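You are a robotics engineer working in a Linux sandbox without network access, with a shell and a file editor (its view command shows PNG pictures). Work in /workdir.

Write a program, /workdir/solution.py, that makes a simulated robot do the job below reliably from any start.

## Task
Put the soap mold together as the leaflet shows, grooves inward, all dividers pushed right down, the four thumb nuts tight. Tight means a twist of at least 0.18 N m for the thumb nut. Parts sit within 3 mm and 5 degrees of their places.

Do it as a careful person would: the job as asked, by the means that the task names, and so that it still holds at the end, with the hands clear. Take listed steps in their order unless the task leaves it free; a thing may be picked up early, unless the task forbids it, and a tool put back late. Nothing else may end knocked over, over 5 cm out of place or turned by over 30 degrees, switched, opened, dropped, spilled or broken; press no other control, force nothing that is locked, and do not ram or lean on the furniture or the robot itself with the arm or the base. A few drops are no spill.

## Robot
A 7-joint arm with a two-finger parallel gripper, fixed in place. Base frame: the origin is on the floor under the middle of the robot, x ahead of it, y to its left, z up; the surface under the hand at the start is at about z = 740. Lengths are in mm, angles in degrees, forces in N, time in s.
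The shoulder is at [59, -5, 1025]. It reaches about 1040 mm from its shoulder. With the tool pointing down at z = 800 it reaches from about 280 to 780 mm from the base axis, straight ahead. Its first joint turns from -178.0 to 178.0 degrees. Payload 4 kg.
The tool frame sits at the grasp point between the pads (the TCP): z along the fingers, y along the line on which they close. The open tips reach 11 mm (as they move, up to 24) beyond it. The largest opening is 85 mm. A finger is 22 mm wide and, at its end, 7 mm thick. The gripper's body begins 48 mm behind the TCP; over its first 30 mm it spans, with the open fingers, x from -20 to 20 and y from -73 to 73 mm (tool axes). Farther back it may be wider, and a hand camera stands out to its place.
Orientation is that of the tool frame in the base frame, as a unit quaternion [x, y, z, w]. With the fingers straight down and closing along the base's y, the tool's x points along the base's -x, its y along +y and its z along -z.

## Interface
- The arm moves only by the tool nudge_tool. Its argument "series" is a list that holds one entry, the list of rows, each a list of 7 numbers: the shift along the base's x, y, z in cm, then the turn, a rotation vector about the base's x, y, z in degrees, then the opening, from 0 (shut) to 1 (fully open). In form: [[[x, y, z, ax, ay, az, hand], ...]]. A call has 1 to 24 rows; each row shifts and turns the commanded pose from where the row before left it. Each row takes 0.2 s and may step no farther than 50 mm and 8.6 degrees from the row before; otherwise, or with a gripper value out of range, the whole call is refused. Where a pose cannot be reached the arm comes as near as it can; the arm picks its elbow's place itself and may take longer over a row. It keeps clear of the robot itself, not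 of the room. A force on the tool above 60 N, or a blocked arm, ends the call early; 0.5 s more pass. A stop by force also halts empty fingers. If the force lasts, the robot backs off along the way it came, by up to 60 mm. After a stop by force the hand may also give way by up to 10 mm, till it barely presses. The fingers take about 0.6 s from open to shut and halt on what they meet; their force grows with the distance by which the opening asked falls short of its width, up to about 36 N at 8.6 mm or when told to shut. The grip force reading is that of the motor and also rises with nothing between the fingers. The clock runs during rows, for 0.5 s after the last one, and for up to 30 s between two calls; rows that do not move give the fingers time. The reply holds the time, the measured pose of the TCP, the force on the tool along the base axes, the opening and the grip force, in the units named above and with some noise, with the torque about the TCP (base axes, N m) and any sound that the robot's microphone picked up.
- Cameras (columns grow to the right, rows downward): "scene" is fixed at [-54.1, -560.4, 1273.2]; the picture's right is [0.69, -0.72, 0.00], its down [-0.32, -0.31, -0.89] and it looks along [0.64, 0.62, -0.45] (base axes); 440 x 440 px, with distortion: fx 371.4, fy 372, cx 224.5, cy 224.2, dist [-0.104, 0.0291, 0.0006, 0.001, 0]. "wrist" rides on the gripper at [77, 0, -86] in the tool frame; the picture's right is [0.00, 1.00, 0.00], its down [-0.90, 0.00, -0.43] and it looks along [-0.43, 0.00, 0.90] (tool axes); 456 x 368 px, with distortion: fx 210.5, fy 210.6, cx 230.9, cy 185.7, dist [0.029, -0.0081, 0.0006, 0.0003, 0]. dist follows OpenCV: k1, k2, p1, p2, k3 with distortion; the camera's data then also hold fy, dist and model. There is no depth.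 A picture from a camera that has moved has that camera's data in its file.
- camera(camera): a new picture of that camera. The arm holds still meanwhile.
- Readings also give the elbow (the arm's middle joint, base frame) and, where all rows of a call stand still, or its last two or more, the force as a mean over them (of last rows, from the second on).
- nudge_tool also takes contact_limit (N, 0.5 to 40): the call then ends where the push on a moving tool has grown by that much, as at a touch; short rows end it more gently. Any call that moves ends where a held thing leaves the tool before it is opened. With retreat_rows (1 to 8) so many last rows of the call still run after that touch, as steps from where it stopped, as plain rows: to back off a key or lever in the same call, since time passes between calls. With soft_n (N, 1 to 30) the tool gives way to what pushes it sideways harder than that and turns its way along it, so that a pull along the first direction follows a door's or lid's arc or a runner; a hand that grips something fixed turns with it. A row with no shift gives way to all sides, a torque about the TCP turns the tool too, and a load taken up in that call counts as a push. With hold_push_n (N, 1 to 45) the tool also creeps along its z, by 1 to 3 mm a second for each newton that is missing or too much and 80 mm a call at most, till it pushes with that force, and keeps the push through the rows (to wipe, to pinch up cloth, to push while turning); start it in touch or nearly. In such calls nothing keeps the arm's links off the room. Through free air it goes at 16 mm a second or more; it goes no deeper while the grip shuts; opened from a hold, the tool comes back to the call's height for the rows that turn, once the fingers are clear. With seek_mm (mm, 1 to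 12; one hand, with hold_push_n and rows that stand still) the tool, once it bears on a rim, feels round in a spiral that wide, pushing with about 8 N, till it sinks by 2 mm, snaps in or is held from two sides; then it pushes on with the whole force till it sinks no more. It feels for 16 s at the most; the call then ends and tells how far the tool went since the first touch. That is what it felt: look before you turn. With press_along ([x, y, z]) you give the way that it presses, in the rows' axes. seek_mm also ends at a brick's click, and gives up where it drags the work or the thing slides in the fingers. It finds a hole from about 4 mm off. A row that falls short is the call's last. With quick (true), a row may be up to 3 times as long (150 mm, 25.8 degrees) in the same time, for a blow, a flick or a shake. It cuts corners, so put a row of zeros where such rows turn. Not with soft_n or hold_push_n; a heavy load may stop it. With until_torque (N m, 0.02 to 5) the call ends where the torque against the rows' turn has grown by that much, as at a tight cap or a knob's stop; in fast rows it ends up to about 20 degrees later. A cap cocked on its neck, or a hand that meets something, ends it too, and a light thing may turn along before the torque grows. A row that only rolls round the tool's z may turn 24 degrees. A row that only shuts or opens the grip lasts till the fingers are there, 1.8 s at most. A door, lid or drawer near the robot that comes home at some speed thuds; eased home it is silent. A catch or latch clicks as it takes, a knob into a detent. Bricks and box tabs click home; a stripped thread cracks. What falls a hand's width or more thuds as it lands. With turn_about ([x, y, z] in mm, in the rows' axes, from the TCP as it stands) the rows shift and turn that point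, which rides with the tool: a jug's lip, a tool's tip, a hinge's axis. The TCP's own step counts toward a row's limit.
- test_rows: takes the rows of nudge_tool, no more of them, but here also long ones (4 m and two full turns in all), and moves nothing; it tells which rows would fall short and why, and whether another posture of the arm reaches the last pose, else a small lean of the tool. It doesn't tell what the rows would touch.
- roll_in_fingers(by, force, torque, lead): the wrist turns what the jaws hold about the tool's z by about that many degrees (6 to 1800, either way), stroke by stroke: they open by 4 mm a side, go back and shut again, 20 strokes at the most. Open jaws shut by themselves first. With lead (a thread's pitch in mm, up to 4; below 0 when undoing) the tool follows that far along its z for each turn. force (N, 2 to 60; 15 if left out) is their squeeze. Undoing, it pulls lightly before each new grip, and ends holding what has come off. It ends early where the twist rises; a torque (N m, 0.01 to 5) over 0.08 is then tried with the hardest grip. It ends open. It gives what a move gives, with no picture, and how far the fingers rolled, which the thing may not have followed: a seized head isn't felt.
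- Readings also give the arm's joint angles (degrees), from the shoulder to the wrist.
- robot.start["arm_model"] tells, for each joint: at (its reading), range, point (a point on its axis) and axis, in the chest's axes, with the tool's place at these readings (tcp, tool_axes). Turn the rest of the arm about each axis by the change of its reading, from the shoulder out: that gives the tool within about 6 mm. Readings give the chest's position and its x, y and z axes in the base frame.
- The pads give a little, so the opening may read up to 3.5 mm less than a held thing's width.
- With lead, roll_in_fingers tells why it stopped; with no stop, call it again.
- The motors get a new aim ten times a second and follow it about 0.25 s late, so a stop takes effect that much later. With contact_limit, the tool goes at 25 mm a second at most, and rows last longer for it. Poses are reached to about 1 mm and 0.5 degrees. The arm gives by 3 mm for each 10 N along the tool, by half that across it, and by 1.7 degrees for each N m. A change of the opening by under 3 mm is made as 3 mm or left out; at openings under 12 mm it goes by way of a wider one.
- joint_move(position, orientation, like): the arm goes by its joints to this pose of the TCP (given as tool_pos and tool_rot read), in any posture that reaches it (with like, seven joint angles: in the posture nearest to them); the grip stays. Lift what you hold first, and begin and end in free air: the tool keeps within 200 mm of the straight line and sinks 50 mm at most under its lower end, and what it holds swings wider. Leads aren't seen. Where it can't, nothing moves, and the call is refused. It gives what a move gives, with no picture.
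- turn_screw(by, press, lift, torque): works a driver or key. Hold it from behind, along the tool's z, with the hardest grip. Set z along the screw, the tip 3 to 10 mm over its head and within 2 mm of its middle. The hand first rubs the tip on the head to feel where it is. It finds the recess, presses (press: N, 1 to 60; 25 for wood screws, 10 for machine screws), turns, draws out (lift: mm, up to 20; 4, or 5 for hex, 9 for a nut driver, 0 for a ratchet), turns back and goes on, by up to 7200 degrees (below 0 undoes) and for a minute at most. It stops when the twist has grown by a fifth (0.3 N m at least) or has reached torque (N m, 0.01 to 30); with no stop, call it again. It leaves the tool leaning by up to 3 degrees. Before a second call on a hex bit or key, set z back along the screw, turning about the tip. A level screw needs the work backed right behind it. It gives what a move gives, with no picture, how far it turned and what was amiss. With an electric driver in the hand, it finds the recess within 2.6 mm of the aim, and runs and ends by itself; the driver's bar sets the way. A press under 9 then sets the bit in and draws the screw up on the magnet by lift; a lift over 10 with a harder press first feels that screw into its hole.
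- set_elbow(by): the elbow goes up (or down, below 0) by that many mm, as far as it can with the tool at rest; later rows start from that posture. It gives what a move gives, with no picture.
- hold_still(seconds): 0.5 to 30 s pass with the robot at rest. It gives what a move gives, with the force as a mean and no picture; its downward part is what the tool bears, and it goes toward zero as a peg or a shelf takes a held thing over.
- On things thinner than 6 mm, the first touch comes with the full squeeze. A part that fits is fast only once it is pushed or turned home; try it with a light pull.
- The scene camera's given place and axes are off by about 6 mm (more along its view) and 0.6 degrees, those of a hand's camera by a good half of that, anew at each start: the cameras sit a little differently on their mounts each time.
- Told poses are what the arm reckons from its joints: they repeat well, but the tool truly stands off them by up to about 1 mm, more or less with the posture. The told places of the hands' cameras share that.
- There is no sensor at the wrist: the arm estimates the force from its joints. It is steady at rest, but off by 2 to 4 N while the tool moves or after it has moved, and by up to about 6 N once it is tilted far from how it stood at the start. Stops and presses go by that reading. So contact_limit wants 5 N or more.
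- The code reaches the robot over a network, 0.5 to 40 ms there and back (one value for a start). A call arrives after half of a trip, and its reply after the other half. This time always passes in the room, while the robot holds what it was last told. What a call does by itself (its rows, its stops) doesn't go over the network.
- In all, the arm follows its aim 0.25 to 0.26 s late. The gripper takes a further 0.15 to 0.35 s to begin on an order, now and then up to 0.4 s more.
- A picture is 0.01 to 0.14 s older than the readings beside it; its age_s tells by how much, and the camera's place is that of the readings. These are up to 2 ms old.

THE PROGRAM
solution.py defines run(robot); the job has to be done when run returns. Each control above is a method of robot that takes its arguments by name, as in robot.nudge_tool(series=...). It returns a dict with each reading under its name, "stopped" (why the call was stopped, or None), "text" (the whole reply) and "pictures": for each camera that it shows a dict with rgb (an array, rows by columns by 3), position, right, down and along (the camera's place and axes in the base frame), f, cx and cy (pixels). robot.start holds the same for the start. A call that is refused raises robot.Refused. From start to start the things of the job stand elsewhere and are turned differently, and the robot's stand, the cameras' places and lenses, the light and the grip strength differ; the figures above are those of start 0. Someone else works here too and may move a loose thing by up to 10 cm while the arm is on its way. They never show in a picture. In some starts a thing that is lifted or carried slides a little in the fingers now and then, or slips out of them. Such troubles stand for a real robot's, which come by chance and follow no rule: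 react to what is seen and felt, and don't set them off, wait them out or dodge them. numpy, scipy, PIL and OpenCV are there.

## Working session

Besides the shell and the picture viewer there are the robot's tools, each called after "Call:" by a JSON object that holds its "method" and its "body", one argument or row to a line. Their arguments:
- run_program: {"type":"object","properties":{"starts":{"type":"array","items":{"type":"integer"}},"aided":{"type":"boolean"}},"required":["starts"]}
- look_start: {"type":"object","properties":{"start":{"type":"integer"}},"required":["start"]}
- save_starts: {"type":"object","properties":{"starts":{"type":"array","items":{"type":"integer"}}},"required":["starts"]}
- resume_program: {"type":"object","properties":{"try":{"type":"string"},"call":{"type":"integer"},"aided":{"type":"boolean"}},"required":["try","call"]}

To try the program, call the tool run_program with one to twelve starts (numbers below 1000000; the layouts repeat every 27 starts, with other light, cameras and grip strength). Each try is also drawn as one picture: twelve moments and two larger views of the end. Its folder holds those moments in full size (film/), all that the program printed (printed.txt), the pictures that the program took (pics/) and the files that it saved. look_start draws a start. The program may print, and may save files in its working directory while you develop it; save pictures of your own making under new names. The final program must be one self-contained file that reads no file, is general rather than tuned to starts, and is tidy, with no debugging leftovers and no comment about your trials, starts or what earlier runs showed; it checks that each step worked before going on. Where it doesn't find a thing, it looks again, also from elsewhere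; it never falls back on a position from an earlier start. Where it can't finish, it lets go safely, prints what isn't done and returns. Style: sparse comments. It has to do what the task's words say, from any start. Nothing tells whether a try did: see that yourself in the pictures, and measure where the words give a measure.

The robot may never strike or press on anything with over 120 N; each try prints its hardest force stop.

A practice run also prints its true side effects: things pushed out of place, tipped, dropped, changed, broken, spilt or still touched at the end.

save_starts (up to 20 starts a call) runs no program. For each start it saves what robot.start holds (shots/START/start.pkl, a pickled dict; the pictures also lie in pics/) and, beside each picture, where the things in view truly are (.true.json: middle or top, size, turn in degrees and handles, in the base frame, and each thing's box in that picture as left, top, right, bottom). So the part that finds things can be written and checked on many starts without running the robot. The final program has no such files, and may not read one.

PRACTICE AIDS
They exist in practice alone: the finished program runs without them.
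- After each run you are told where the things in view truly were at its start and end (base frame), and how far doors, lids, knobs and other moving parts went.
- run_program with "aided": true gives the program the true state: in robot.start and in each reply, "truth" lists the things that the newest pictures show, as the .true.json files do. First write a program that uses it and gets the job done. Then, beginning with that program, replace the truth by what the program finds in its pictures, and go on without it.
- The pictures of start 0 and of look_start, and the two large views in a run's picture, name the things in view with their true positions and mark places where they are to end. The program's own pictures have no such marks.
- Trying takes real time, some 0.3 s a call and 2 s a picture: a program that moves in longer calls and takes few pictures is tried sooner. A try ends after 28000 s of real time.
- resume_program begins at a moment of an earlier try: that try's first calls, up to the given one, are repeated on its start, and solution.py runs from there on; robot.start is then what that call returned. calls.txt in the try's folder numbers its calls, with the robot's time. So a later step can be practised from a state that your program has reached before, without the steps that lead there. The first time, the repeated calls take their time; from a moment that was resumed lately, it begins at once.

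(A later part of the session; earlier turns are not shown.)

```bash
cd /workdir && cat src/00_head.py src/10_shapes.py src/20_vision.py
```

```text
"""Assembles the soap mold: sides, ends, long dividers, cross dividers, battens, thumb nuts.

Parts are found with the wrist camera by fitting their edge models. Lengths are in mm, angles in
degrees, poses are 4 x 4 matrices in the base frame.
"""
from itertools import product

import cv2
import numpy as np
from scipy.ndimage import gaussian_filter1d
from scipy.spatial.transform import Rotation

X, Y, Z = np.eye(3)


def turn(vector):
    return Rotation.from_rotvec(np.asarray(vector, float), degrees=True).as_matrix()


def rotvec(R):
    return Rotation.from_matrix(R[:3, :3]).as_rotvec(degrees=True)


def pose(p=(0, 0, 0), R=np.eye(3)):
    T = np.eye(4)
    T[:3, :3], T[:3, 3] = R, p
    return T


def flat(x, y, z, yaw=0.0):
    return pose((x, y, z), turn(Z * yaw))


def inv(T):
    return pose(-T[:3, :3].T @ T[:3, 3], T[:3, :3].T)


def apply(T, points):
    return np.asarray(points, float) @ T[:3, :3].T + T[:3, 3]


def shifted(T, by):
    return pose(T[:3, 3] + by, T[:3, :3])


def heading(v):
    return float(np.degrees(np.arctan2(v[1], v[0])))


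def yaw_of(T):
    return heading(T[:3, 0])


def tilt_of(T):
    return float(np.degrees(np.arccos(np.clip(T[2, 2], -1, 1))))


def wrap(angle):
    return (angle + 180) % 360 - 180


def norm(v):
    return float(np.linalg.norm(v))


def unit(v):
    return v / np.maximum(np.linalg.norm(v, axis=-1, keepdims=True), 1e-9)


# ---------------------------------------------------------------- shapes
# A part's origin is the middle of its underside; x runs along it and its grooves face +y.

TABLE_Z, BOARD_Z = 740.0, 749.0
BASE_H, WALL_H, BATTEN_H, NUT_H = 18.0, 45.0, 10.0, 15.0
STUD_X, STUD_Y, STUD_TOP = 129.5, 92.0, 88.0
STUD_STEPS = np.array([STUD_TOP, 69.0])
END_X, LONG_Y, CROSS_X = 115.3, 28.0, 56.0
HOLE_R, NUT_R, COLLAR_R, COLLAR_H = 4.0, 13.7, 7.8, 4.2
LINER = (220.4, 164.4)
STUDS = [(sx * STUD_X, sy * STUD_Y) for sx in (-1, 1) for sy in (-1, 1)]


class Shape:
    """Points on a part's edges with their directions, and boxes that stand for its bulk."""

    def __init__(self, name, length, width, height):
        self.name, self.length, self.width, self.height = name, length, width, height
        self.points, self.tangents = np.zeros((0, 3)), np.zeros((0, 3))
        self.boxes, self.barrels = np.zeros((0, 2, 3)), []

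    def add(self, points, tangents):
        self.points = np.vstack([self.points, points])
        self.tangents = np.vstack([self.tangents, tangents])

    def line(self, a, b):
        a, b = np.array(a, float), np.array(b, float)
        size = norm(b - a)
        count = max(2, int(size / 2 if size < 12 else 3 + size / 5))
        margin = min(1.5, 0.35 * size) / size
        self.add(a + np.linspace(margin, 1 - margin, count)[:, None] * (b - a),
                 np.tile((b - a) / size, (count, 1)))

    def loop(self, corners, z):
        for a, b in zip(corners, corners[1:] + corners[:1]):
            self.line((*a, z), (*b, z))

    def circle(self, x, y, z, radius, count):
        a = np.arange(count) * 2 * np.pi / count
        self.add(np.c_[x + radius * np.cos(a), y + radius * np.sin(a), 0 * a + z],
                 np.c_[-np.sin(a), np.cos(a), 0 * a])

    def prism(self, corners, height):
        self.loop(corners, height)
        self.loop(corners, 0.0)
        for c in corners:
            self.line((*c, 0), (*c, height))

    def box(self, x0, x1, y0, y1, z0, z1):
        self.boxes = np.r_[self.boxes, [[[x0, y0, z0], [x1, y1, z1]]]]


def rectangle(length, width):
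    x, y = length / 2, width / 2
    return [(-x, -y), (x, -y), (x, y), (-x, y)]


def spans(length, gaps, gap):
    cuts = [-length / 2] + [g + s * gap / 2 for g in gaps for s in (-1, 1)] + [length / 2]
    return list(zip(cuts[::2], cuts[1::2]))


def grooved_board(name, length, width, at, groove, depth, holes=()):
    s, y = Shape(name, length, width, WALL_H), width / 2
    corners = rectangle(length, width)[:3]
    for g in (at, -at):
        corners += [(g + groove / 2, y), (g + groove / 2, y - depth),
                    (g - groove / 2, y - depth), (g - groove / 2, y)]
    s.prism(corners + [(-length / 2, y)], WALL_H)
    s.box(-length / 2, length / 2, -y, y - depth, 0, WALL_H)
    for a, b in spans(length, (-at, at), groove):
        s.box(a, b, -y, y, 0, WALL_H)
    for x in holes:
        s.circle(x, 0, WALL_H, HOLE_R, 16)
    return s


def divider(name, length, slots, upward, slot=4.6, width=4.0):
    s, y, half = Shape(name, length, width, WALL_H), width / 2, WALL_H / 2
    cut, whole = (WALL_H, 0.0) if upward else (0.0, WALL_H)
    s.loop(rectangle(length, width), whole)
    s.box(-length / 2, length / 2, -y, y, min(whole, half), max(whole, half))
    for a, b in spans(length, slots, slot):
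        corners = [(a, -y), (b, -y), (b, y), (a, y)]
        s.loop(corners, cut)
        s.box(a, b, -y, y, 0, WALL_H)
        for c in corners:
            s.line((*c, cut), (*c, whole if abs(c[0]) == length / 2 else half))
    return s


def slab(name, length, width, height):
    s = Shape(name, length, width, height)
    s.prism(rectangle(length, width), height)
    s.box(-length / 2, length / 2, -width / 2, width / 2, 0, height)
    return s


def batten_shape():
    s = slab('batten', 204.0, 34.0, BATTEN_H)
    for x in (-STUD_Y, STUD_Y):
        s.circle(x, 0, BATTEN_H, HOLE_R, 16)
    return s


def base_shape():
    s = slab('base', 300.0, 204.0, BASE_H)
    s.loop(rectangle(*LINER), BASE_H + 0.2)
    s.barrels = [(x, y, 3.0, STUD_TOP - 24, STUD_TOP - 3) for x, y in STUDS]
    return s


def nut_shape(hole=3.0):
    s = Shape('nut', 2 * NUT_R, 2 * NUT_R, NUT_H)
    for z, radius in ((0, hole), (0, COLLAR_R), (COLLAR_H, COLLAR_R), (COLLAR_H, NUT_R), (NUT_H, NUT_R), (NUT_H, hole)):
        s.circle(0, 0, z, radius, 6 + int(2 * radius))
    s.barrels = [(0, 0, NUT_R, COLLAR_H + 1.5, NUT_H - 1.5)]
    for a in np.radians([15, 30, 45, 60, 75]):
        for radius, z0, z1 in ((COLLAR_R, 0, COLLAR_H + 0.2), (NUT_R, COLLAR_H, NUT_H)):
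            s.box(-radius * np.cos(a), radius * np.cos(a), -radius * np.sin(a), radius * np.sin(a), z0, z1)
    return s


def blocks(name, boxes):
    s = Shape(name, 0, 0, 0)
    for x0, x1, y0, y1, z0, z1 in boxes:
        s.box(x0, x1, y0, y1, z0, z1)
        s.loop([(x0, y0), (x1, y0), (x1, y1), (x0, y1)], z1)
    return s


# in the frame of the board's top, whose y points away from the robot
BOARD = blocks('board', [(-440, 440, -170, 170, TABLE_Z - BOARD_Z, 0)])
RACKS = blocks('racks', [(x0, x1, s * y - 8, s * y + 8, 0, 13) for x0, x1, y in ((180, 372, 68), (-375, -290, 60))
                         for s in (-1, 1)])
RACK_SLOTS = {'end': (-355, -310), 'long divider': (200, 238), 'cross divider': (276, 314, 352)}
TABLE_AREA = (-560, -222, 600, 195)
POSTS = blocks('studs', [(x - 3, x + 3, y - 3, y + 3, 0, STUD_TOP) for x, y in STUDS])
BASE = base_shape()
SIDE = grooved_board('side', 300.0, 20.0, END_X, 11.2, 5.0, (-STUD_X, STUD_X))
END = grooved_board('end', 173.0, 10.0, LONG_Y, 5.0, 3.5)
LONG = divider('long divider', 226.0, (-CROSS_X, 0, CROSS_X), True)
CROSS = divider('cross divider', 162.0, (-LONG_Y, LONG_Y), False)
BATTEN = batten_shape()
NUT = nut_shape()


# ---------------------------------------------------------------- edge fitting

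VIEW_ERROR = np.array([0.3, 0.3, 0.3, 0.05, 0.05, 0.05])
FIXED = np.zeros(6)


def tip_length(opening):
    """How far the fingertips reach beyond the TCP at this opening."""
    return float(np.interp(opening, [0, 20, 40, 60, 85], [24.3, 23.6, 21.8, 18.4, 11.0]))


def gripper_shape(opening):
    s, y, tip = Shape('gripper', 0, 0, 0), opening / 2, tip_length(opening)
    for side in (-1, 1):
        s.box(-13.5, 13.5, *sorted((side * (y - 1.5), side * (y + 11))), -50, tip + 2)
        s.box(-13.5, 13.5, *sorted((side * (y - 1.5), side * (y + 19))), -50, tip - 12)
        s.box(-22, 22, *sorted((side * (y - 6), side * 85)), -100, tip - 36)
    s.box(-22, 22, -55, 55, -120, -46)
    return s


class Part:
    def __init__(self, shape, T):
        self.shape, self.T = shape, T
        self.support, self.seen, self.spread = 0.0, 0, np.full(6, np.inf)
        self.merit, self.slack = 0.0, FIXED


class View:
    """A wrist picture, taken with the hand at `hand` and the camera at `mount` on the hand."""

    def __init__(self, picture, hand, opening, mount):
        self.hand, self.mount, self.carried = hand, mount, []
        self.focal = np.array([picture['f'], picture.get('fy', picture['f'])])
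        self.centre = np.array([picture['cx'], picture['cy']])
        self.dist = np.array(picture.get('dist', np.zeros(5)), float)
        self.rgb = np.asarray(picture['rgb'], np.float32)
        self.gripper = gripper_shape(opening)
        self.soft = cv2.GaussianBlur(self.rgb, (3, 3), 0.6)

    @property
    def eye(self):
        return self.hand @ self.mount

    def project(self, points):
        """Pixels of these points, and which of them lie in the picture."""
        c = apply(inv(self.eye), points)
        depth = np.maximum(c[..., 2], 1.0)
        x, y = np.clip(c[..., 0] / depth, -1.5, 1.5), np.clip(c[..., 1] / depth, -1.5, 1.5)
        k1, k2, p1, p2, k3 = self.dist
        r = x * x + y * y
        g = 1 + r * (k1 + r * (k2 + r * k3))
        uv = np.stack([x * g + 2 * p1 * x * y + p2 * (r + 2 * x * x),
                       y * g + p1 * (r + 2 * y * y) + 2 * p2 * x * y], -1) * self.focal + self.centre
        size = np.array(self.rgb.shape[1::-1])
        return uv, (c[..., 2] > 25) & (uv > 4).all(-1) & (uv < size - 5).all(-1)

    def hidden(self, points, parts):
        eye, out = self.eye[:3, 3], np.zeros(len(points), bool)
        for shape, T in [(p.shape, p.T) for p in parts + self.carried] + [(self.gripper, self.hand)] if len(points) else ():
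            start, ends = (eye - T[:3, 3]) @ T[:3, :3], (points - T[:3, 3]) @ T[:3, :3]
            low, high = shape.boxes[:, 0] + 0.1, shape.boxes[:, 1] - 0.1
            if ((np.maximum(start, ends.max(0)) < low.min(0)) | (np.minimum(start, ends.min(0)) > high.max(0))).any():
                continue
            ray = (ends - start + 1e-9).T[:, None]
            a, b = (low - start).T[..., None] / ray, (high - start).T[..., None] / ray
            enter, leave = np.minimum(a, b).max(0), np.maximum(a, b).min(0)
            out |= ((enter < leave) & (enter < 1) & (leave > 0)).any(0)
        return out

    def colours(self, points, parts):
        """The colours at those of the points that are in sight."""
        uv, seen = self.project(points)
        u, v = np.round(uv[seen & ~self.hidden(points, parts)]).astype(int).T
        return self.soft[v, u]

    def outline(self, part, scene):
        """The part's visible edge points: own coordinates, directions, pixels and pixel normals."""
        s, eye = part.shape, apply(inv(part.T), self.eye[:3, 3])
        points, tangents = [s.points], [s.tangents]
        for x, y, radius, z0, z1 in s.barrels:
            across = np.cross(unit(np.array([x - eye[0], y - eye[1], 0])), Z) * radius
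            axis = np.linspace((x, y, z0), (x, y, z1), 6)
            points += [axis - across, axis + across]
            tangents += [np.tile(Z, (12, 1))]
        points, tangents = np.vstack(points), np.vstack(tangents)
        world = apply(part.T, points)
        uv, keep = self.project(world)
        keep[keep] = ~self.hidden(world[keep], [part] + [p for p in scene if p is not part])
        points, tangents, uv = points[keep], tangents[keep], uv[keep]
        along = self.project(apply(part.T, points + 0.2 * tangents))[0] - uv
        keep = np.linalg.norm(along, axis=1) > 0.03
        return points[keep], tangents[keep], uv[keep], unit(along[keep])[:, ::-1] * [1, -1]

    def edges(self, uv, normal, reach):
        """Offset and relative strength of the colour edge nearest to each pixel along its normal."""
        steps = np.arange(-reach - 2, reach + 2.01, 0.5)
        along = normal[:, ::-1] * [-1, 1]
        profile = 0
        for side in (-1, 0, 1):
            at = (uv + side * along)[:, None] + normal[:, None] * steps[:, None]
            profile = profile + cv2.remap(self.rgb, at.astype(np.float32), None, cv2.INTER_CUBIC,
                                          borderMode=cv2.BORDER_REPLICATE) / 3
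        slope = 2 * np.linalg.norm(gaussian_filter1d(profile, 1.3, axis=1, order=1, mode='nearest'), axis=2)
        peak = (slope >= np.roll(slope, 1, 1)) & (slope > np.roll(slope, -1, 1)) & (np.abs(steps) <= reach)
        merit = np.minimum(slope, 30) * peak * np.exp(-(steps / reach) ** 2)
        i, k = np.clip(merit.argmax(1), 1, len(steps) - 2), np.arange(len(uv))
        a, b, c = slope[k, i - 1], slope[k, i], slope[k, i + 1]
        offset = steps[i] + 0.25 * np.clip((a - c) / np.minimum(a - 2 * b + c, -1e-6), -1, 1)
        return offset, b * peak[k, i] / (3 + 0.02 * profile[k, i].mean(1))


def crowded(uv, normal):
    """Edge points that lie too near to a parallel edge to be told from it."""
    d = uv[:, None] - uv[None]
    across = np.abs((d * normal[:, None]).sum(2))
    return ((across > 0.5) & (across < 2.8) & ((d ** 2).sum(2) < 36) & (np.abs(normal @ normal.T) > 0.98)).any(1)


def twist(x):
    return pose(x[:3], turn(x[3:]))


def untwist(T):
    return np.r_[T[:3, 3], rotvec(T)]


def lever(gradient, points):
    return np.c_[gradient, np.radians(np.cross(points, gradient))]


def fit(views, parts, slack, scene=(), reaches=(6, 4, 2.5, 2, 1.5, 1.5), view_error=VIEW_ERROR, mount_error=FIXED):
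    """Moves the parts (and the views, a little) until the model edges lie on the pictures' edges.

    slack holds the deviations to expect of a part along and about its own axes. With mount_error
    the camera's mount, which all views share, is corrected as well.
    """
    scene = list(parts) + [p for p in scene if p not in parts]
    n, m = len(parts), len(views)
    sigma = np.r_[np.broadcast_to(slack, (n, 6)).ravel(), np.tile(view_error, m), mount_error] + 1e-4
    first, told, mount = [p.T for p in parts], [v.hand for v in views], views[0].mount
    told_mount = mount.copy()
    for reach in reaches:
        found = []
        for j, view in enumerate(views):
            for i, part in enumerate(parts):
                points, tangents, uv, normal = view.outline(part, scene)
                if len(points):
                    offset, strength = view.edges(uv, normal, reach)
                    found.append((i, j, points, np.abs(tangents).argmax(1), normal, uv + normal * offset[:, None],
                                  np.where(crowded(uv, normal), 0.1, 1), strength))
        for _ in range(3):
            state = np.concatenate([untwist(inv(a) @ p.T) for a, p in zip(first, parts)]
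                                   + [untwist(inv(a) @ v.hand) for a, v in zip(told, views)]
                                   + [untwist(inv(told_mount) @ mount)])
            H, g = np.diag(sigma ** -2), state / sigma ** 2
            seen, good = np.zeros((n, 3)), np.zeros((n, 3))
            for i, j, points, axis, normal, edge, weight, strength in found:
                view, T = views[j], parts[i].T
                world = apply(T, points)
                miss = ((view.project(world)[0] - edge) * normal).sum(1)
                c = apply(inv(view.eye), world)
                slope = np.c_[normal, -(normal * c[:, :2]).sum(1) / c[:, 2]] * view.focal[0] / c[:, 2:]
                out = slope @ view.eye[:3, :3].T
                J = np.c_[lever(out @ T[:3, :3], points),
                          -lever(out @ view.hand[:3, :3], apply(inv(view.hand), world)), -lever(slope, c)]
                w = weight * np.clip(strength - 0.6, 0, 1.5) / (1 + (miss / max(0.3, reach / 4)) ** 2) ** 2 / 0.24
                at = np.r_[6 * i:6 * i + 6, 6 * (n + j):6 * (n + j) + 6, 6 * (n + m):6 * (n + m) + 6]
                H[np.ix_(at, at)] += J.T @ (J * w[:, None])
                g[at] += J.T @ (w * miss)
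                seen[i] += np.bincount(axis, weight, 3)
                good[i] += np.bincount(axis, weight * (np.abs(miss) < 0.75) * (strength > 0.8), 3)
            step = -np.linalg.solve(H, g).reshape(-1, 6)
            mount[:] = mount @ twist(step[-1])
            for part, x in zip(parts, step):
                part.T = part.T @ twist(x)
            for view, x in zip(views, step[n:]):
                view.hand = view.hand @ twist(x)
    spread = np.sqrt(np.diag(np.linalg.inv(H))).reshape(-1, 6)
    for i, part in enumerate(parts):
        share = np.sqrt(seen[i]) + 1e-6
        part.seen, part.spread = int(seen[i].sum()), spread[i]
        part.support = float((good[i] / share).sum() / share.sum())
```

```bash
cd /workdir && cat src/30_search.py src/40_arm.py src/45_grasp.py
```

```text
# ---------------------------------------------------------------- searching

CELL = 2.0
WORK_AREA = (280.0, -600.0, 960.0, 800.0)
# log(green / red), log(blue / green), least and greatest brightness
COLOURS = {BASE: (-0.02, -0.04, 150, 999), SIDE: (-0.38, -0.47, 45, 170), END: (-0.38, -0.47, 45, 170),
           LONG: (-0.01, -0.03, 110, 999), CROSS: (0.16, 0.07, 70, 999), BATTEN: (-0.28, -0.23, 25, 190),
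           NUT: (0.0, 0.0, 0, 100)}


def likeness(rgb, shape):
    warm, yellow, darkest, lightest = COLOURS[shape]
    r, g, b = cv2.split(cv2.log(rgb + 4))
    light = rgb.mean(2)
    return (np.exp(-((g - r - warm) / 0.16) ** 2 - ((b - g - yellow) / 0.18) ** 2)
            * np.clip(np.minimum(light - darkest, lightest - light) / 20 + 1, 0, 1))


class Plan:
    """The views laid into one level plane: where they agree on edges and on a part's colour."""

    def __init__(self, views, shape, z, area):
        self.corner = np.array(area[:2])
        x, y = np.meshgrid(*[np.arange(a, b, 4 * CELL) + 2 * CELL for a, b in zip(area, area[2:])], indexing='ij')
        grid, size = np.stack([x, y, 0 * x + z], -1), (4 * x.shape[1], 4 * x.shape[0])
        total, count = np.zeros((3, *size[::-1]), np.float32), 1e-3
        for view in views:
            uv, seen = view.project(grid)
            seen[seen] = ~view.hidden(grid[seen], [])
            if not seen.any():
                continue
            seen = cv2.resize(seen.astype(np.float32), size) > 0.9
            rgb = cv2.remap(view.soft, cv2.resize(uv.astype(np.float32), size), None, cv2.INTER_LINEAR)
            gx, gy = (cv2.Sobel(cv2.log(rgb + 12), -1, *d, scale=1 / 8) for d in ((0, 1), (1, 0)))
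            xx, yy, xy = (cv2.GaussianBlur(cv2.transform(m, np.ones((1, 3))), (3, 3), 0)
                          for m in (gx * gx, gy * gy, gx * gy))
            total += np.array([(yy - xx) / (xx + yy + 0.004), -2 * xy / (xx + yy + 0.004), likeness(rgb, shape)]) * seen
            count = count + seen.astype(np.float32)
        self.margin = int((shape.length / 2 + 30) / CELL)
        self.cos, self.sin, self.colour = np.pad(total / count, [(0, 0)] + [(self.margin,) * 2] * 2, 'edge')
        self.size = total.shape[1:]

    def mean(self, layer, offsets):
        """For each cell, the mean of the layer at these offsets from it."""
        out = np.zeros(self.size, np.float32)
        for i, j in np.round(np.asarray(offsets) / CELL).astype(int) + self.margin:
            out += layer[i:i + self.size[0], j:j + self.size[1]]
        return out / len(offsets)

    def peaks(self, score, count, least, apart):
        for _ in range(count):
            cell = np.unravel_index(score.argmax(), score.shape)
            if score[cell] < least:
                return
            yield cell, self.corner + (np.array(cell) + 0.5) * CELL
            cv2.circle(score, (int(cell[1]), int(cell[0])), int(apart / CELL), 0, -1)

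    def rectangles(self, length, width, count):
        """Middles and headings of the best matches to a rectangle."""
        along, across = np.linspace(-0.5, 0.5, 10) * (length - 8), np.array([-0.3, 0.3]) * width
        flanks = [(u, s * width / 2) for u in along for s in (-1, 1)]
        tips = [(s * length / 2, v) for v in across for s in (-1, 1)]
        beyond = [(s * (length / 2 + 10), v) for v in across for s in (-1, 1)]
        face = [(u, across[i % 2] * (width > 8)) for i, u in enumerate(along)]
        best, yaws = np.zeros(self.size, np.float32), np.zeros(self.size, np.float32)
        for yaw in np.linspace(0, 180, int(length / 3), endpoint=False):
            R, a = turn(Z * yaw)[:2, :2].T, np.radians(2 * yaw)
            edge = self.cos * np.float32(np.cos(a)) + self.sin * np.float32(np.sin(a))
            score = (np.maximum(self.mean(edge, flanks @ R) - 0.15 * self.mean(edge, tips @ R), 0)
                     * (self.mean(self.colour, face @ R) - 0.15 * self.mean(self.colour, beyond @ R)))
            yaws[score > best] = yaw
            best = np.maximum(best, score)
        return [(*xy, yaws[cell]) for cell, xy in self.peaks(best, count, 0.12, 24)]

    def discs(self, radius, count):
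        ring = np.c_[np.cos(np.arange(12) * np.pi / 6), np.sin(np.arange(12) * np.pi / 6)]
        inside = self.mean(self.colour, np.r_[ring[::2] * 0.4 * radius, ring * 0.7 * radius])
        score = inside - 1.2 * self.mean(self.colour, ring * (radius + 12))
        return [(*xy, 0.0) for _, xy in self.peaks(score, count, 0.2, 1.7 * radius)]


HALF_TURN = flat(0, 0, 0, 180)
# rough height of the top of a loose part, and how loosely it may lie (mm and degrees)
RESTING = {SIDE: (792.0, (6, 6, 5, 2, 2, 3)), END: (793.0, (6, 6, 4, 1.5, 1.5, 3)),
           LONG: (794.0, (6, 3, 2, 1, 1, 3)), CROSS: (794.0, (6, 3, 2, 1, 1, 3)),
           BATTEN: (755.0, (8, 8, 6, 12, 4, 4)), NUT: (760.0, (5, 5, 6, 20, 20, 0))}


def around(point, reach):
    return (point[0] - reach, point[1] - reach, point[0] + reach, point[1] + reach)


def middle(part):
    return apply(part.T, (0, 0, part.shape.height / 2))


def gap(points, part):
    """Distances of these points from the part's bulk."""
    local, boxes = apply(inv(part.T), points)[..., None, :], part.shape.boxes
    return np.linalg.norm(np.maximum(np.maximum(boxes[:, 0] - local, local - boxes[:, 1]), 0), axis=-1).min(-1)


def spine(part):
    return apply(part.T, np.linspace((-0.45, 0, 0.5), (0.45, 0, 0.5), 15) * (part.shape.length, 0, part.shape.height))


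def overlap(a, b):
    return (gap(spine(a) + 3 * Z, b) < 0.25 * a.shape.width + 1).sum() > 1


def fallen(part):
    return part.shape is not NUT and tilt_of(part.T) > 20


def about_middle(shape, vector):
    return pose(Z * shape.height / 2, turn(vector)) @ flat(0, 0, -shape.height / 2)


def ways_round(part):
    """The poses of a part that differ only in where its grooves or slots are."""
    turns = {SIDE: [Z], END: [Z], LONG: [X], CROSS: [X]}.get(part.shape, [])
    return [part.T] + [part.T @ about_middle(part.shape, 180 * axis) for axis in turns]


def nut_rests(nut, views, floor):
    """For each way in which a nut may lie about here, the pose that best fills the nut-coloured patches.

    Gives that pose, its slack and a merit.
    """
    centre, half, play = middle(nut), 24, 12
    cells = np.moveaxis(np.mgrid[-half - play:half + play + 1, -half - play:half + play + 1, 0:1][..., 0], 0, -1) + centre
    patches = []
    for view in views:
        uv, seen = view.project(cells)
        seen[seen] = ~view.hidden(cells[seen], [])
        if seen[half + play, half + play]:
            rgb = cv2.remap(view.soft, uv.astype(np.float32), None, cv2.INTER_LINEAR)
            patch = np.maximum(likeness(rgb, NUT), np.clip((45 - rgb.mean(2)) / 15, 0, 0.5)) - 0.5
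            patches.append((view.eye[:3, 3], (patch * seen).astype(np.float32)))
    ring = np.c_[np.cos(np.arange(16) * np.pi / 8), np.sin(np.arange(16) * np.pi / 8), np.zeros(16)]
    # blur takes about a millimetre off a patch
    drums = [np.r_[ring * (r - 1) + Z * (z + 1), ring * (r - 1) + Z * (NUT_H - 1)] for r, z in ((COLLAR_R, 0), (NUT_R, COLLAR_H))]

    def match(height, way, tilt):
        T, score = pose((*centre[:2], height), turn(Z * way) @ turn(Y * tilt)) @ flat(0, 0, -NUT_H / 2), np.zeros((1, 1))
        for eye, patch in patches:
            mask = np.zeros((2 * half + 1,) * 2, np.uint8)
            for rays in (apply(T, drum) - eye for drum in drums):
                shadow = (eye + rays * (centre[2] - eye[2]) / rays[:, 2:] - centre)[:, 1::-1] + half
                cv2.fillConvexPoly(mask, cv2.convexHull(np.int32(16 * shadow)), 1, shift=4)
            score = score + cv2.matchTemplate(patch, mask.astype(np.float32), cv2.TM_CCORR) / (len(patches) * np.pi * NUT_R ** 2)
        return score.max(), shifted(T, (*np.subtract(np.unravel_index(score.argmax(), score.shape), play), 0))

    levels = {floor(centre[:2] + 10 * r[:2]) for r in ring[::4]}
    ways = [([(z + NUT_H / 2, 0, tilt) for z in levels], (2, 2, 0.2, 0.3, 0.3, 0), 0.11) for tilt in (0, 180)]
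    ways += [([(z + NUT_R - 0.3, quarter + way, 90) for z in levels for way in range(-45, 45, 15)], (0.3, 2, 2, 8, 1, 0), 0.11)
             for quarter in range(0, 360, 90)]
    ways += [([(min(levels) + 9 + tilt / 15, way, abs(over - tilt)) for tilt in (20, 42) for way in range(0, 360, 45)],
              (3, 3, 3, 15, 15, 0), 0) for over in (0, 180)]
    rests = [(*max((match(*w) for w in poses), key=lambda m: m[0]), slack, bonus) for poses, slack, bonus in ways]
    best = max(r[0] for r in rests)
    return [(T, slack, bonus + 3 * (score - best)) for score, T, slack, bonus in rests]


def refine(part, views, scene, floor):
    """Fits a loose part, trying the ways round that a rough search can't tell apart."""
    shape, tries = part.shape, []
    slack = RESTING[shape][1] if tilt_of(part.T) < 3 or shape is BATTEN else (5, 5, 5, 6, 4, 4)
    starts = [(T, slack, -0.1 * (tilt_of(T) > 150)) for T in ways_round(part)]
    for T, slack, merit in nut_rests(part, views, floor) if shape is NUT else starts:
        tries.append(Part(shape, T))
        fit(views, tries[-1:], slack, scene, (4, 2.5, 1.5, 1.5), FIXED)
        tries[-1].slack, tries[-1].merit = slack, tries[-1].support + merit
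        log('      try', describe(tries[-1]), '%.2f' % merit) if VERBOSE else 0  #DBG
    return max(tries, key=lambda p: p.merit)


def find_fallen(shape, views, area, scene):
    """The likeliest part of this shape in the area, in whatever way it has come to lie; may be none."""
    plain, size = slab(shape.name, shape.length, shape.width, shape.height), (0, shape.width, shape.height)

    def fitted(model, T, slack, reaches):
        part = Part(model, T)
        fit(views, [part], slack, scene, reaches, FIXED)
        colours = np.vstack([v.colours(spine(part), scene) for v in views] + [np.zeros((1, 3), np.float32)])
        if apply(part.T, model.points)[:, 2].min() > TABLE_Z - 4 and not any(overlap(part, p) for p in scene):
            part.merit = (part.support * np.sqrt(min(1, part.seen / (1.5 * shape.length + 60)))
                          * min(1, 0.4 + likeness(colours[None], shape).mean()))
        return part

    tries = []
    for z in (755, 770, 790, 810, 830):
        plan = Plan(views, shape, z, area)
        for rolls in ((90, 50, -50), (0, 30, -30)):
            for x, y, yaw in plan.rectangles(shape.length, np.abs(turn(X * max(rolls[0], 20))[1]) @ size, 3):
                for roll, pitch in product(rolls, (0, -13, 13) if z > 760 else (0,)):
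                    T = flat(x, y, z - 0.4 * np.abs(turn(X * roll)[2]) @ size - shape.height / 2, yaw)
                    T = T @ about_middle(shape, Y * pitch) @ about_middle(shape, X * roll)
                    tries.append(fitted(plain, T, (10, 10, 10, 20, 8, 8), (9, 6, 4, 2.5, 1.5)))
    if not tries:
        return []
    best = Part(shape, max(tries, key=lambda p: p.merit).T)
    if tilt_of(best.T) > 90:
        best.T = best.T @ about_middle(shape, 180 * X)
    best = max((fitted(shape, T @ flat(x, 0, 0), (10, 5, 5, 6, 4, 4), (6, 4, 2.5, 1.5, 1.5))
                for T in ways_round(best) for x in (0, -14, 14, -28, 28)), key=lambda p: p.merit)
    log('    fallen', describe(best), '%.2f' % best.merit)  #DBG
    return [best] if best.merit > 0.45 else []


def find(shape, views, area, scene, floor, count, any_way=False):
    """The likeliest loose parts of this shape in the area, the best first. Nothing in scene is found."""
    z = RESTING[shape][0]
    plan = Plan(views, shape, z, area)
    known = sum(p.shape is shape for p in scene)
    guesses = (plan.discs(NUT_R, count + known + 4) if shape is NUT
               else plan.rectangles(shape.length, shape.width, count + known + 3))
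    guesses = [Part(shape, flat(x, y, z - shape.height, yaw)) for x, y, yaw in guesses]
    found = []

    def admit(part):
        rivals = [p for p in found if overlap(part, p) or overlap(p, part)]
        if all(part.merit > p.merit for p in rivals):
            found[:] = [p for p in found if p not in rivals] + [part]

    for rank, part in enumerate(g for g in guesses if not any(overlap(g, p) for p in scene)):
        part = refine(part, views, scene + [p for p in found if not overlap(part, p)], floor)
        part.merit = part.support - rank * (0.1 if shape is NUT else 0.02)
        log('    cand', describe(part))  #DBG
        if part.support > 0.4 and part.seen > 25 and not any(overlap(part, p) for p in scene):
            admit(part)
    sure = [p for p in found if p.support > 0.75]
    if any_way and shape is not NUT and len(sure) < count:
        for part in find_fallen(shape, views, area, scene + sure):
            admit(part)
    return sorted(found, key=lambda p: -p.merit)[:count]


def merged(parts):
    """One rigid part, in the frame of the first, for parts that stand square to it."""
    whole = Shape('mold', 300.0, 204.0, STUD_TOP)
    for part in parts:
        T, s = inv(parts[0].T) @ part.T, part.shape
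        whole.add(apply(T, s.points), s.tangents @ T[:3, :3].T)
        whole.barrels += [(*apply(T, (x, y, 0))[:2], r, z0 + T[2, 3], z1 + T[2, 3]) for x, y, r, z0, z1 in s.barrels]
        boxes = np.sort(apply(T, s.boxes), axis=1)
        whole.boxes = np.r_[whole.boxes, boxes + [[0.3], [-0.3]]]
    return Part(whole, parts[0].T)

# ---------------------------------------------------------------- arm

DOWN = np.diag([1.0, -1.0, -1.0])
SHOULDER = np.array([60.0, 0.0, 1025.0])
UPPER_ARM, FOREARM, WRIST_TO_TCP = 420.8, 314.3, 309.5
FULL_OPENING = 85.0
ROW_UNITS = np.array([10, 10, 10, 1, 1, 1])
OUT_OF_REACH = 'the arm fell short'


class Trouble(Exception):
    """A step did not work."""


class Dropped(Trouble):
    """A part has left the fingers."""


def aim(p, side=0.0, lean=0.0):
    """A hand pose pointing down with its camera toward heading `side`, leaning toward the camera."""
    return pose(p, turn(Z * side) @ turn(-Y * lean) @ DOWN)


def wrist_of(T):
    return T[:3, 3] - WRIST_TO_TCP * T[:3, 2] - SHOULDER


def lean_and_roll(T):
    """The hand's lean as a rotation vector, and its roll measured from the arm's own heading."""
    axis = np.cross(-Z, T[:3, 2])
    lean = unit(axis) * np.degrees(np.arctan2(norm(axis), -T[2, 2]))
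    return lean, wrap(heading(turn(-lean) @ T[:3, 0]) - heading(wrist_of(T)))


def reachable(T, stretch=726.0):
    w = wrist_of(T)
    return 255 < norm(w) < stretch and norm(w[:2]) > 150 and abs(lean_and_roll(T)[1]) < 160


def elbow_up(T):
    """Joint angles near those that reach T with the elbow on top."""
    w = wrist_of(T)
    d = min(norm(w), UPPER_ARM + FOREARM - 1)
    bend = 180 - np.degrees(np.arccos((UPPER_ARM ** 2 + FOREARM ** 2 - d * d) / (2 * UPPER_ARM * FOREARM)))
    raise_ = np.degrees(np.arccos((UPPER_ARM ** 2 + d * d - FOREARM ** 2) / (2 * UPPER_ARM * d)))
    upper = 90 - np.degrees(np.arcsin(w[2] / norm(w))) - raise_
    lean, roll = lean_and_roll(T)
    return [float(a) for a in (heading(w), upper, 0, bend, 0, 180 - upper - bend - norm(lean), roll)]


def difference(A, B):
    return np.r_[B[:3, 3] - A[:3, 3], rotvec(B[:3, :3] @ A[:3, :3].T)]


def between(A, B, step, angle=8.0):
    """Poses from A to B, easing in and out; the wrist never rolls through its stop."""
    (lean_a, roll_a), (lean_b, roll_b) = lean_and_roll(A), lean_and_roll(B)
    side_a, side_b = roll_a + heading(wrist_of(A)), roll_b + heading(wrist_of(B))
    size = max(norm(B[:3, 3] - A[:3, 3]) / step, (norm(lean_b - lean_a) + abs(side_b - side_a)) / angle)
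    count = max(1, int(np.ceil(size)))
    paces = np.r_[0.5, np.ones(count - 1), 0.5] if count > 1 else np.ones(1)
    return [pose(A[:3, 3] + s * (B[:3, 3] - A[:3, 3]),
                 turn(lean_a + s * (lean_b - lean_a)) @ turn(Z * (side_a + s * (side_b - side_a))) @ DOWN)
            for s in np.cumsum(paces) / paces.sum()]


class Arm:
    def __init__(self, robot):
        self.robot, self.reading = robot, robot.start
        self.asked = FULL_OPENING
        self.aimed = self.T
        picture = robot.start['pictures']['wrist']
        u, _, vt = np.linalg.svd(np.array([picture[k] for k in ('right', 'down', 'along')], float).T)
        self.mount = inv(self.T) @ pose(picture['position'], u @ vt)

    @property
    def T(self):
        return pose(self.reading['tool_pos'], Rotation.from_quat(self.reading['tool_rot']).as_matrix())

    @property
    def opening(self):
        return self.reading['grip_width']

    @property
    def force(self):
        return np.array(self.reading['contact_force'])

    def look(self):
        return View(self.robot.camera(camera='wrist')['pictures']['wrist'], self.T, self.opening, self.mount)

    def follow(self, path, **options):
        """Runs through these poses, one a row; tells why the arm was stopped, if it was."""
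        for i in range(0, len(path), 24):
            rows = []
            for T in path[i:i + 24]:
                row = np.round(difference(self.aimed, T) / ROW_UNITS, 2)
                self.aimed = pose(self.aimed[:3, 3] + 10 * row[:3], turn(row[3:]) @ self.aimed[:3, :3])
                rows.append([float(v) for v in (*row, self.asked / FULL_OPENING)])
            self.reading = self.robot.nudge_tool(series=[rows], **options)
            stop = self.reading['stopped'] or ('out of reach' in self.reading['text'] and OUT_OF_REACH)
            if stop:
                self.aimed = self.T
                if 'left the tool' in stop:
                    raise Dropped('a part slipped out of the fingers')
                return stop
        return None

    def move(self, *goals, step=45.0, **options):
        path = [self.aimed]
        for goal in goals:
            path += between(path[-1], goal, step)
        return self.follow(path[1:], **options)

    def slide(self, by, step=45.0, **options):
        return self.move(shifted(self.aimed, by), step=step, **options)

    def grip(self, opening):
        self.asked = float(np.clip(opening, 0, FULL_OPENING))
        self.follow([self.aimed])

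    def spin(self, by):
        """Turns the hand on the spot, to the left as seen from above."""
        start = self.aimed
        return self.follow([start @ flat(0, 0, 0, -a) for a in np.linspace(0, by, int(abs(by) / 8) + 2)[1:]])

    def roll(self, by, torque):
        """Screws what is between the fingers and unwinds the wrist; gives the angle rolled and why it stopped."""
        self.reading = self.robot.roll_in_fingers(by=by, force=15, torque=torque, lead=float(np.sign(by)))
        self.aimed, self.asked = self.T, self.opening
        rolled, stop, wrist = (self.reading[key] for key in ('fingers rolled', 'stopped', 'joint angles'))
        log('  roll', by, rolled, stop, self.T[:3, 3], lean_and_roll(self.T)[1], wrist)  #DBG
        self.spin(np.clip(wrist[6], -100, 100) - wrist[6])
        return rolled, stop

    def unfold(self, T):
        """Goes to T by the joints, into the posture with the elbow on top."""
        self.reading = self.robot.joint_move(
            position=[float(v) for v in T[:3, 3]], like=elbow_up(T),
            orientation=[float(v) for v in Rotation.from_matrix(T[:3, :3]).as_quat()])
        self.aimed = self.T if self.reading['stopped'] else T



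# ---------------------------------------------------------------- grasps and viewpoints

FINGER_HALF_WIDTH = 11.0
TRAVEL_Z = 915.0
NUT_LEANS = (0, 15, 30, 45, 55, -15, -28)


def hand_bulk(opening):
    s, y, tip = Shape('hand', 0, 0, 0), opening / 2, tip_length(opening) - 1
    for side in (-1, 1):
        s.box(-11, 11, *sorted((side * y, side * (y + 7.5))), -50, tip)
        s.box(-11, 11, *sorted((side * y, side * (y + 16))), -50, tip - 16)
        s.box(-20, 20, *sorted((side * y, side * max(52, y + 31))), -80, tip - 38)
    s.box(-20, 20, -52, 52, -80, -48)
    s.box(-46, 46, -46, 46, -200, -78)
    s.box(46, 98, -30, 30, -125, -70)
    return s


def clearance(hand, opening, parts):
    """How near the hand comes to the table and these parts."""
    bulk = Part(hand_bulk(opening), hand)
    corners = apply(hand, [(b[i, 0], b[j, 1], b[1, 2]) for b in bulk.shape.boxes for i in (0, 1) for j in (0, 1)])
    near = [p for p in parts if gap(hand[:3, 3], p) < 130]
    return min([corners[:, 2].min() - TABLE_Z] + [gap(corners, p).min() for p in near]
               + [gap(apply(p.T, p.shape.points), bulk).min() for p in near])


def grasp(shape, offset, side, lean, depth, skew=0.0):
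    """The hand's pose in the part's frame, with the lowest fingertip corner `depth` under its top."""
    a, tip = np.radians(lean), tip_length(shape.width) - 1
    z = shape.height - depth + tip * np.cos(a) + FINGER_HALF_WIDTH * abs(np.sin(a))
    back = np.tan(a) * (z - shape.height + depth / 2)
    return flat(0, 0, 0, side) @ flat(offset, 0, 0, skew) @ aim((-back, 0, z), 0, lean)


def nut_grasp(nut, way, lean, depth):
    """The hand around a nut's head, with the lowest fingertip corner `depth` under the head's middle."""
    a, sign = np.radians(abs(lean)) + 1e-6, np.copysign(1, lean)
    ahead = sign * (min(5 / np.tan(a), 2 * FINGER_HALF_WIDTH * np.cos(a)) - 5 * np.tan(a)) / 2
    corner = apply(nut.T, Z * (COLLAR_H + NUT_H) / 2) - turn(Z * way) @ (ahead, 0, depth)
    return aim(corner, way, lean) @ flat(sign * FINGER_HALF_WIDTH, 0, 1 - tip_length(NUT.width))


def unrest(grip, lean):
    """How far from upright a held nut comes to lie if let go with this lean; on its rim is halfway."""
    tilt = tilt_of(aim((0, 0, 0), 0, lean) @ grip)
    return (tilt if tilt < 58 else 100 + 4 * abs(tilt - 92)) + 0.2 * abs(lean)


def raised(T, z):
    """T lifted to z, and drawn toward the robot as far as the arm's reach demands."""
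    T = shifted(T, Z * max(0.0, z - T[2, 3]))
    while norm(wrist_of(T)) > 724:
        T = shifted(T, -5 * unit(wrist_of(T) * [1, 1, 0]))
    return T


def vantage(point, eye_z, mount, leans=(25, 35, 15, 45, 5, 55, -5)):
    """A hand pose from which the camera, at height eye_z, sees the point clear of the fingers."""
    side = 0.6 * heading(point)
    for lean in leans:
        eye = np.r_[point[:2], eye_z] - (eye_z - point[2]) * np.tan(np.radians(lean - 14)) * (turn(Z * side) @ X)
        T = aim((0, 0, 0), side, lean)
        T = shifted(T, eye - T[:3, :3] @ mount[:3, 3])
        if reachable(T):
            return T
    if norm(point[:2]) > 500:
        return raised(aim(np.r_[point[:2], eye_z - 110], side, max(leans)), 0)
    return aim(np.r_[360 * unit(point[:2]), eye_z - 90], side)
```

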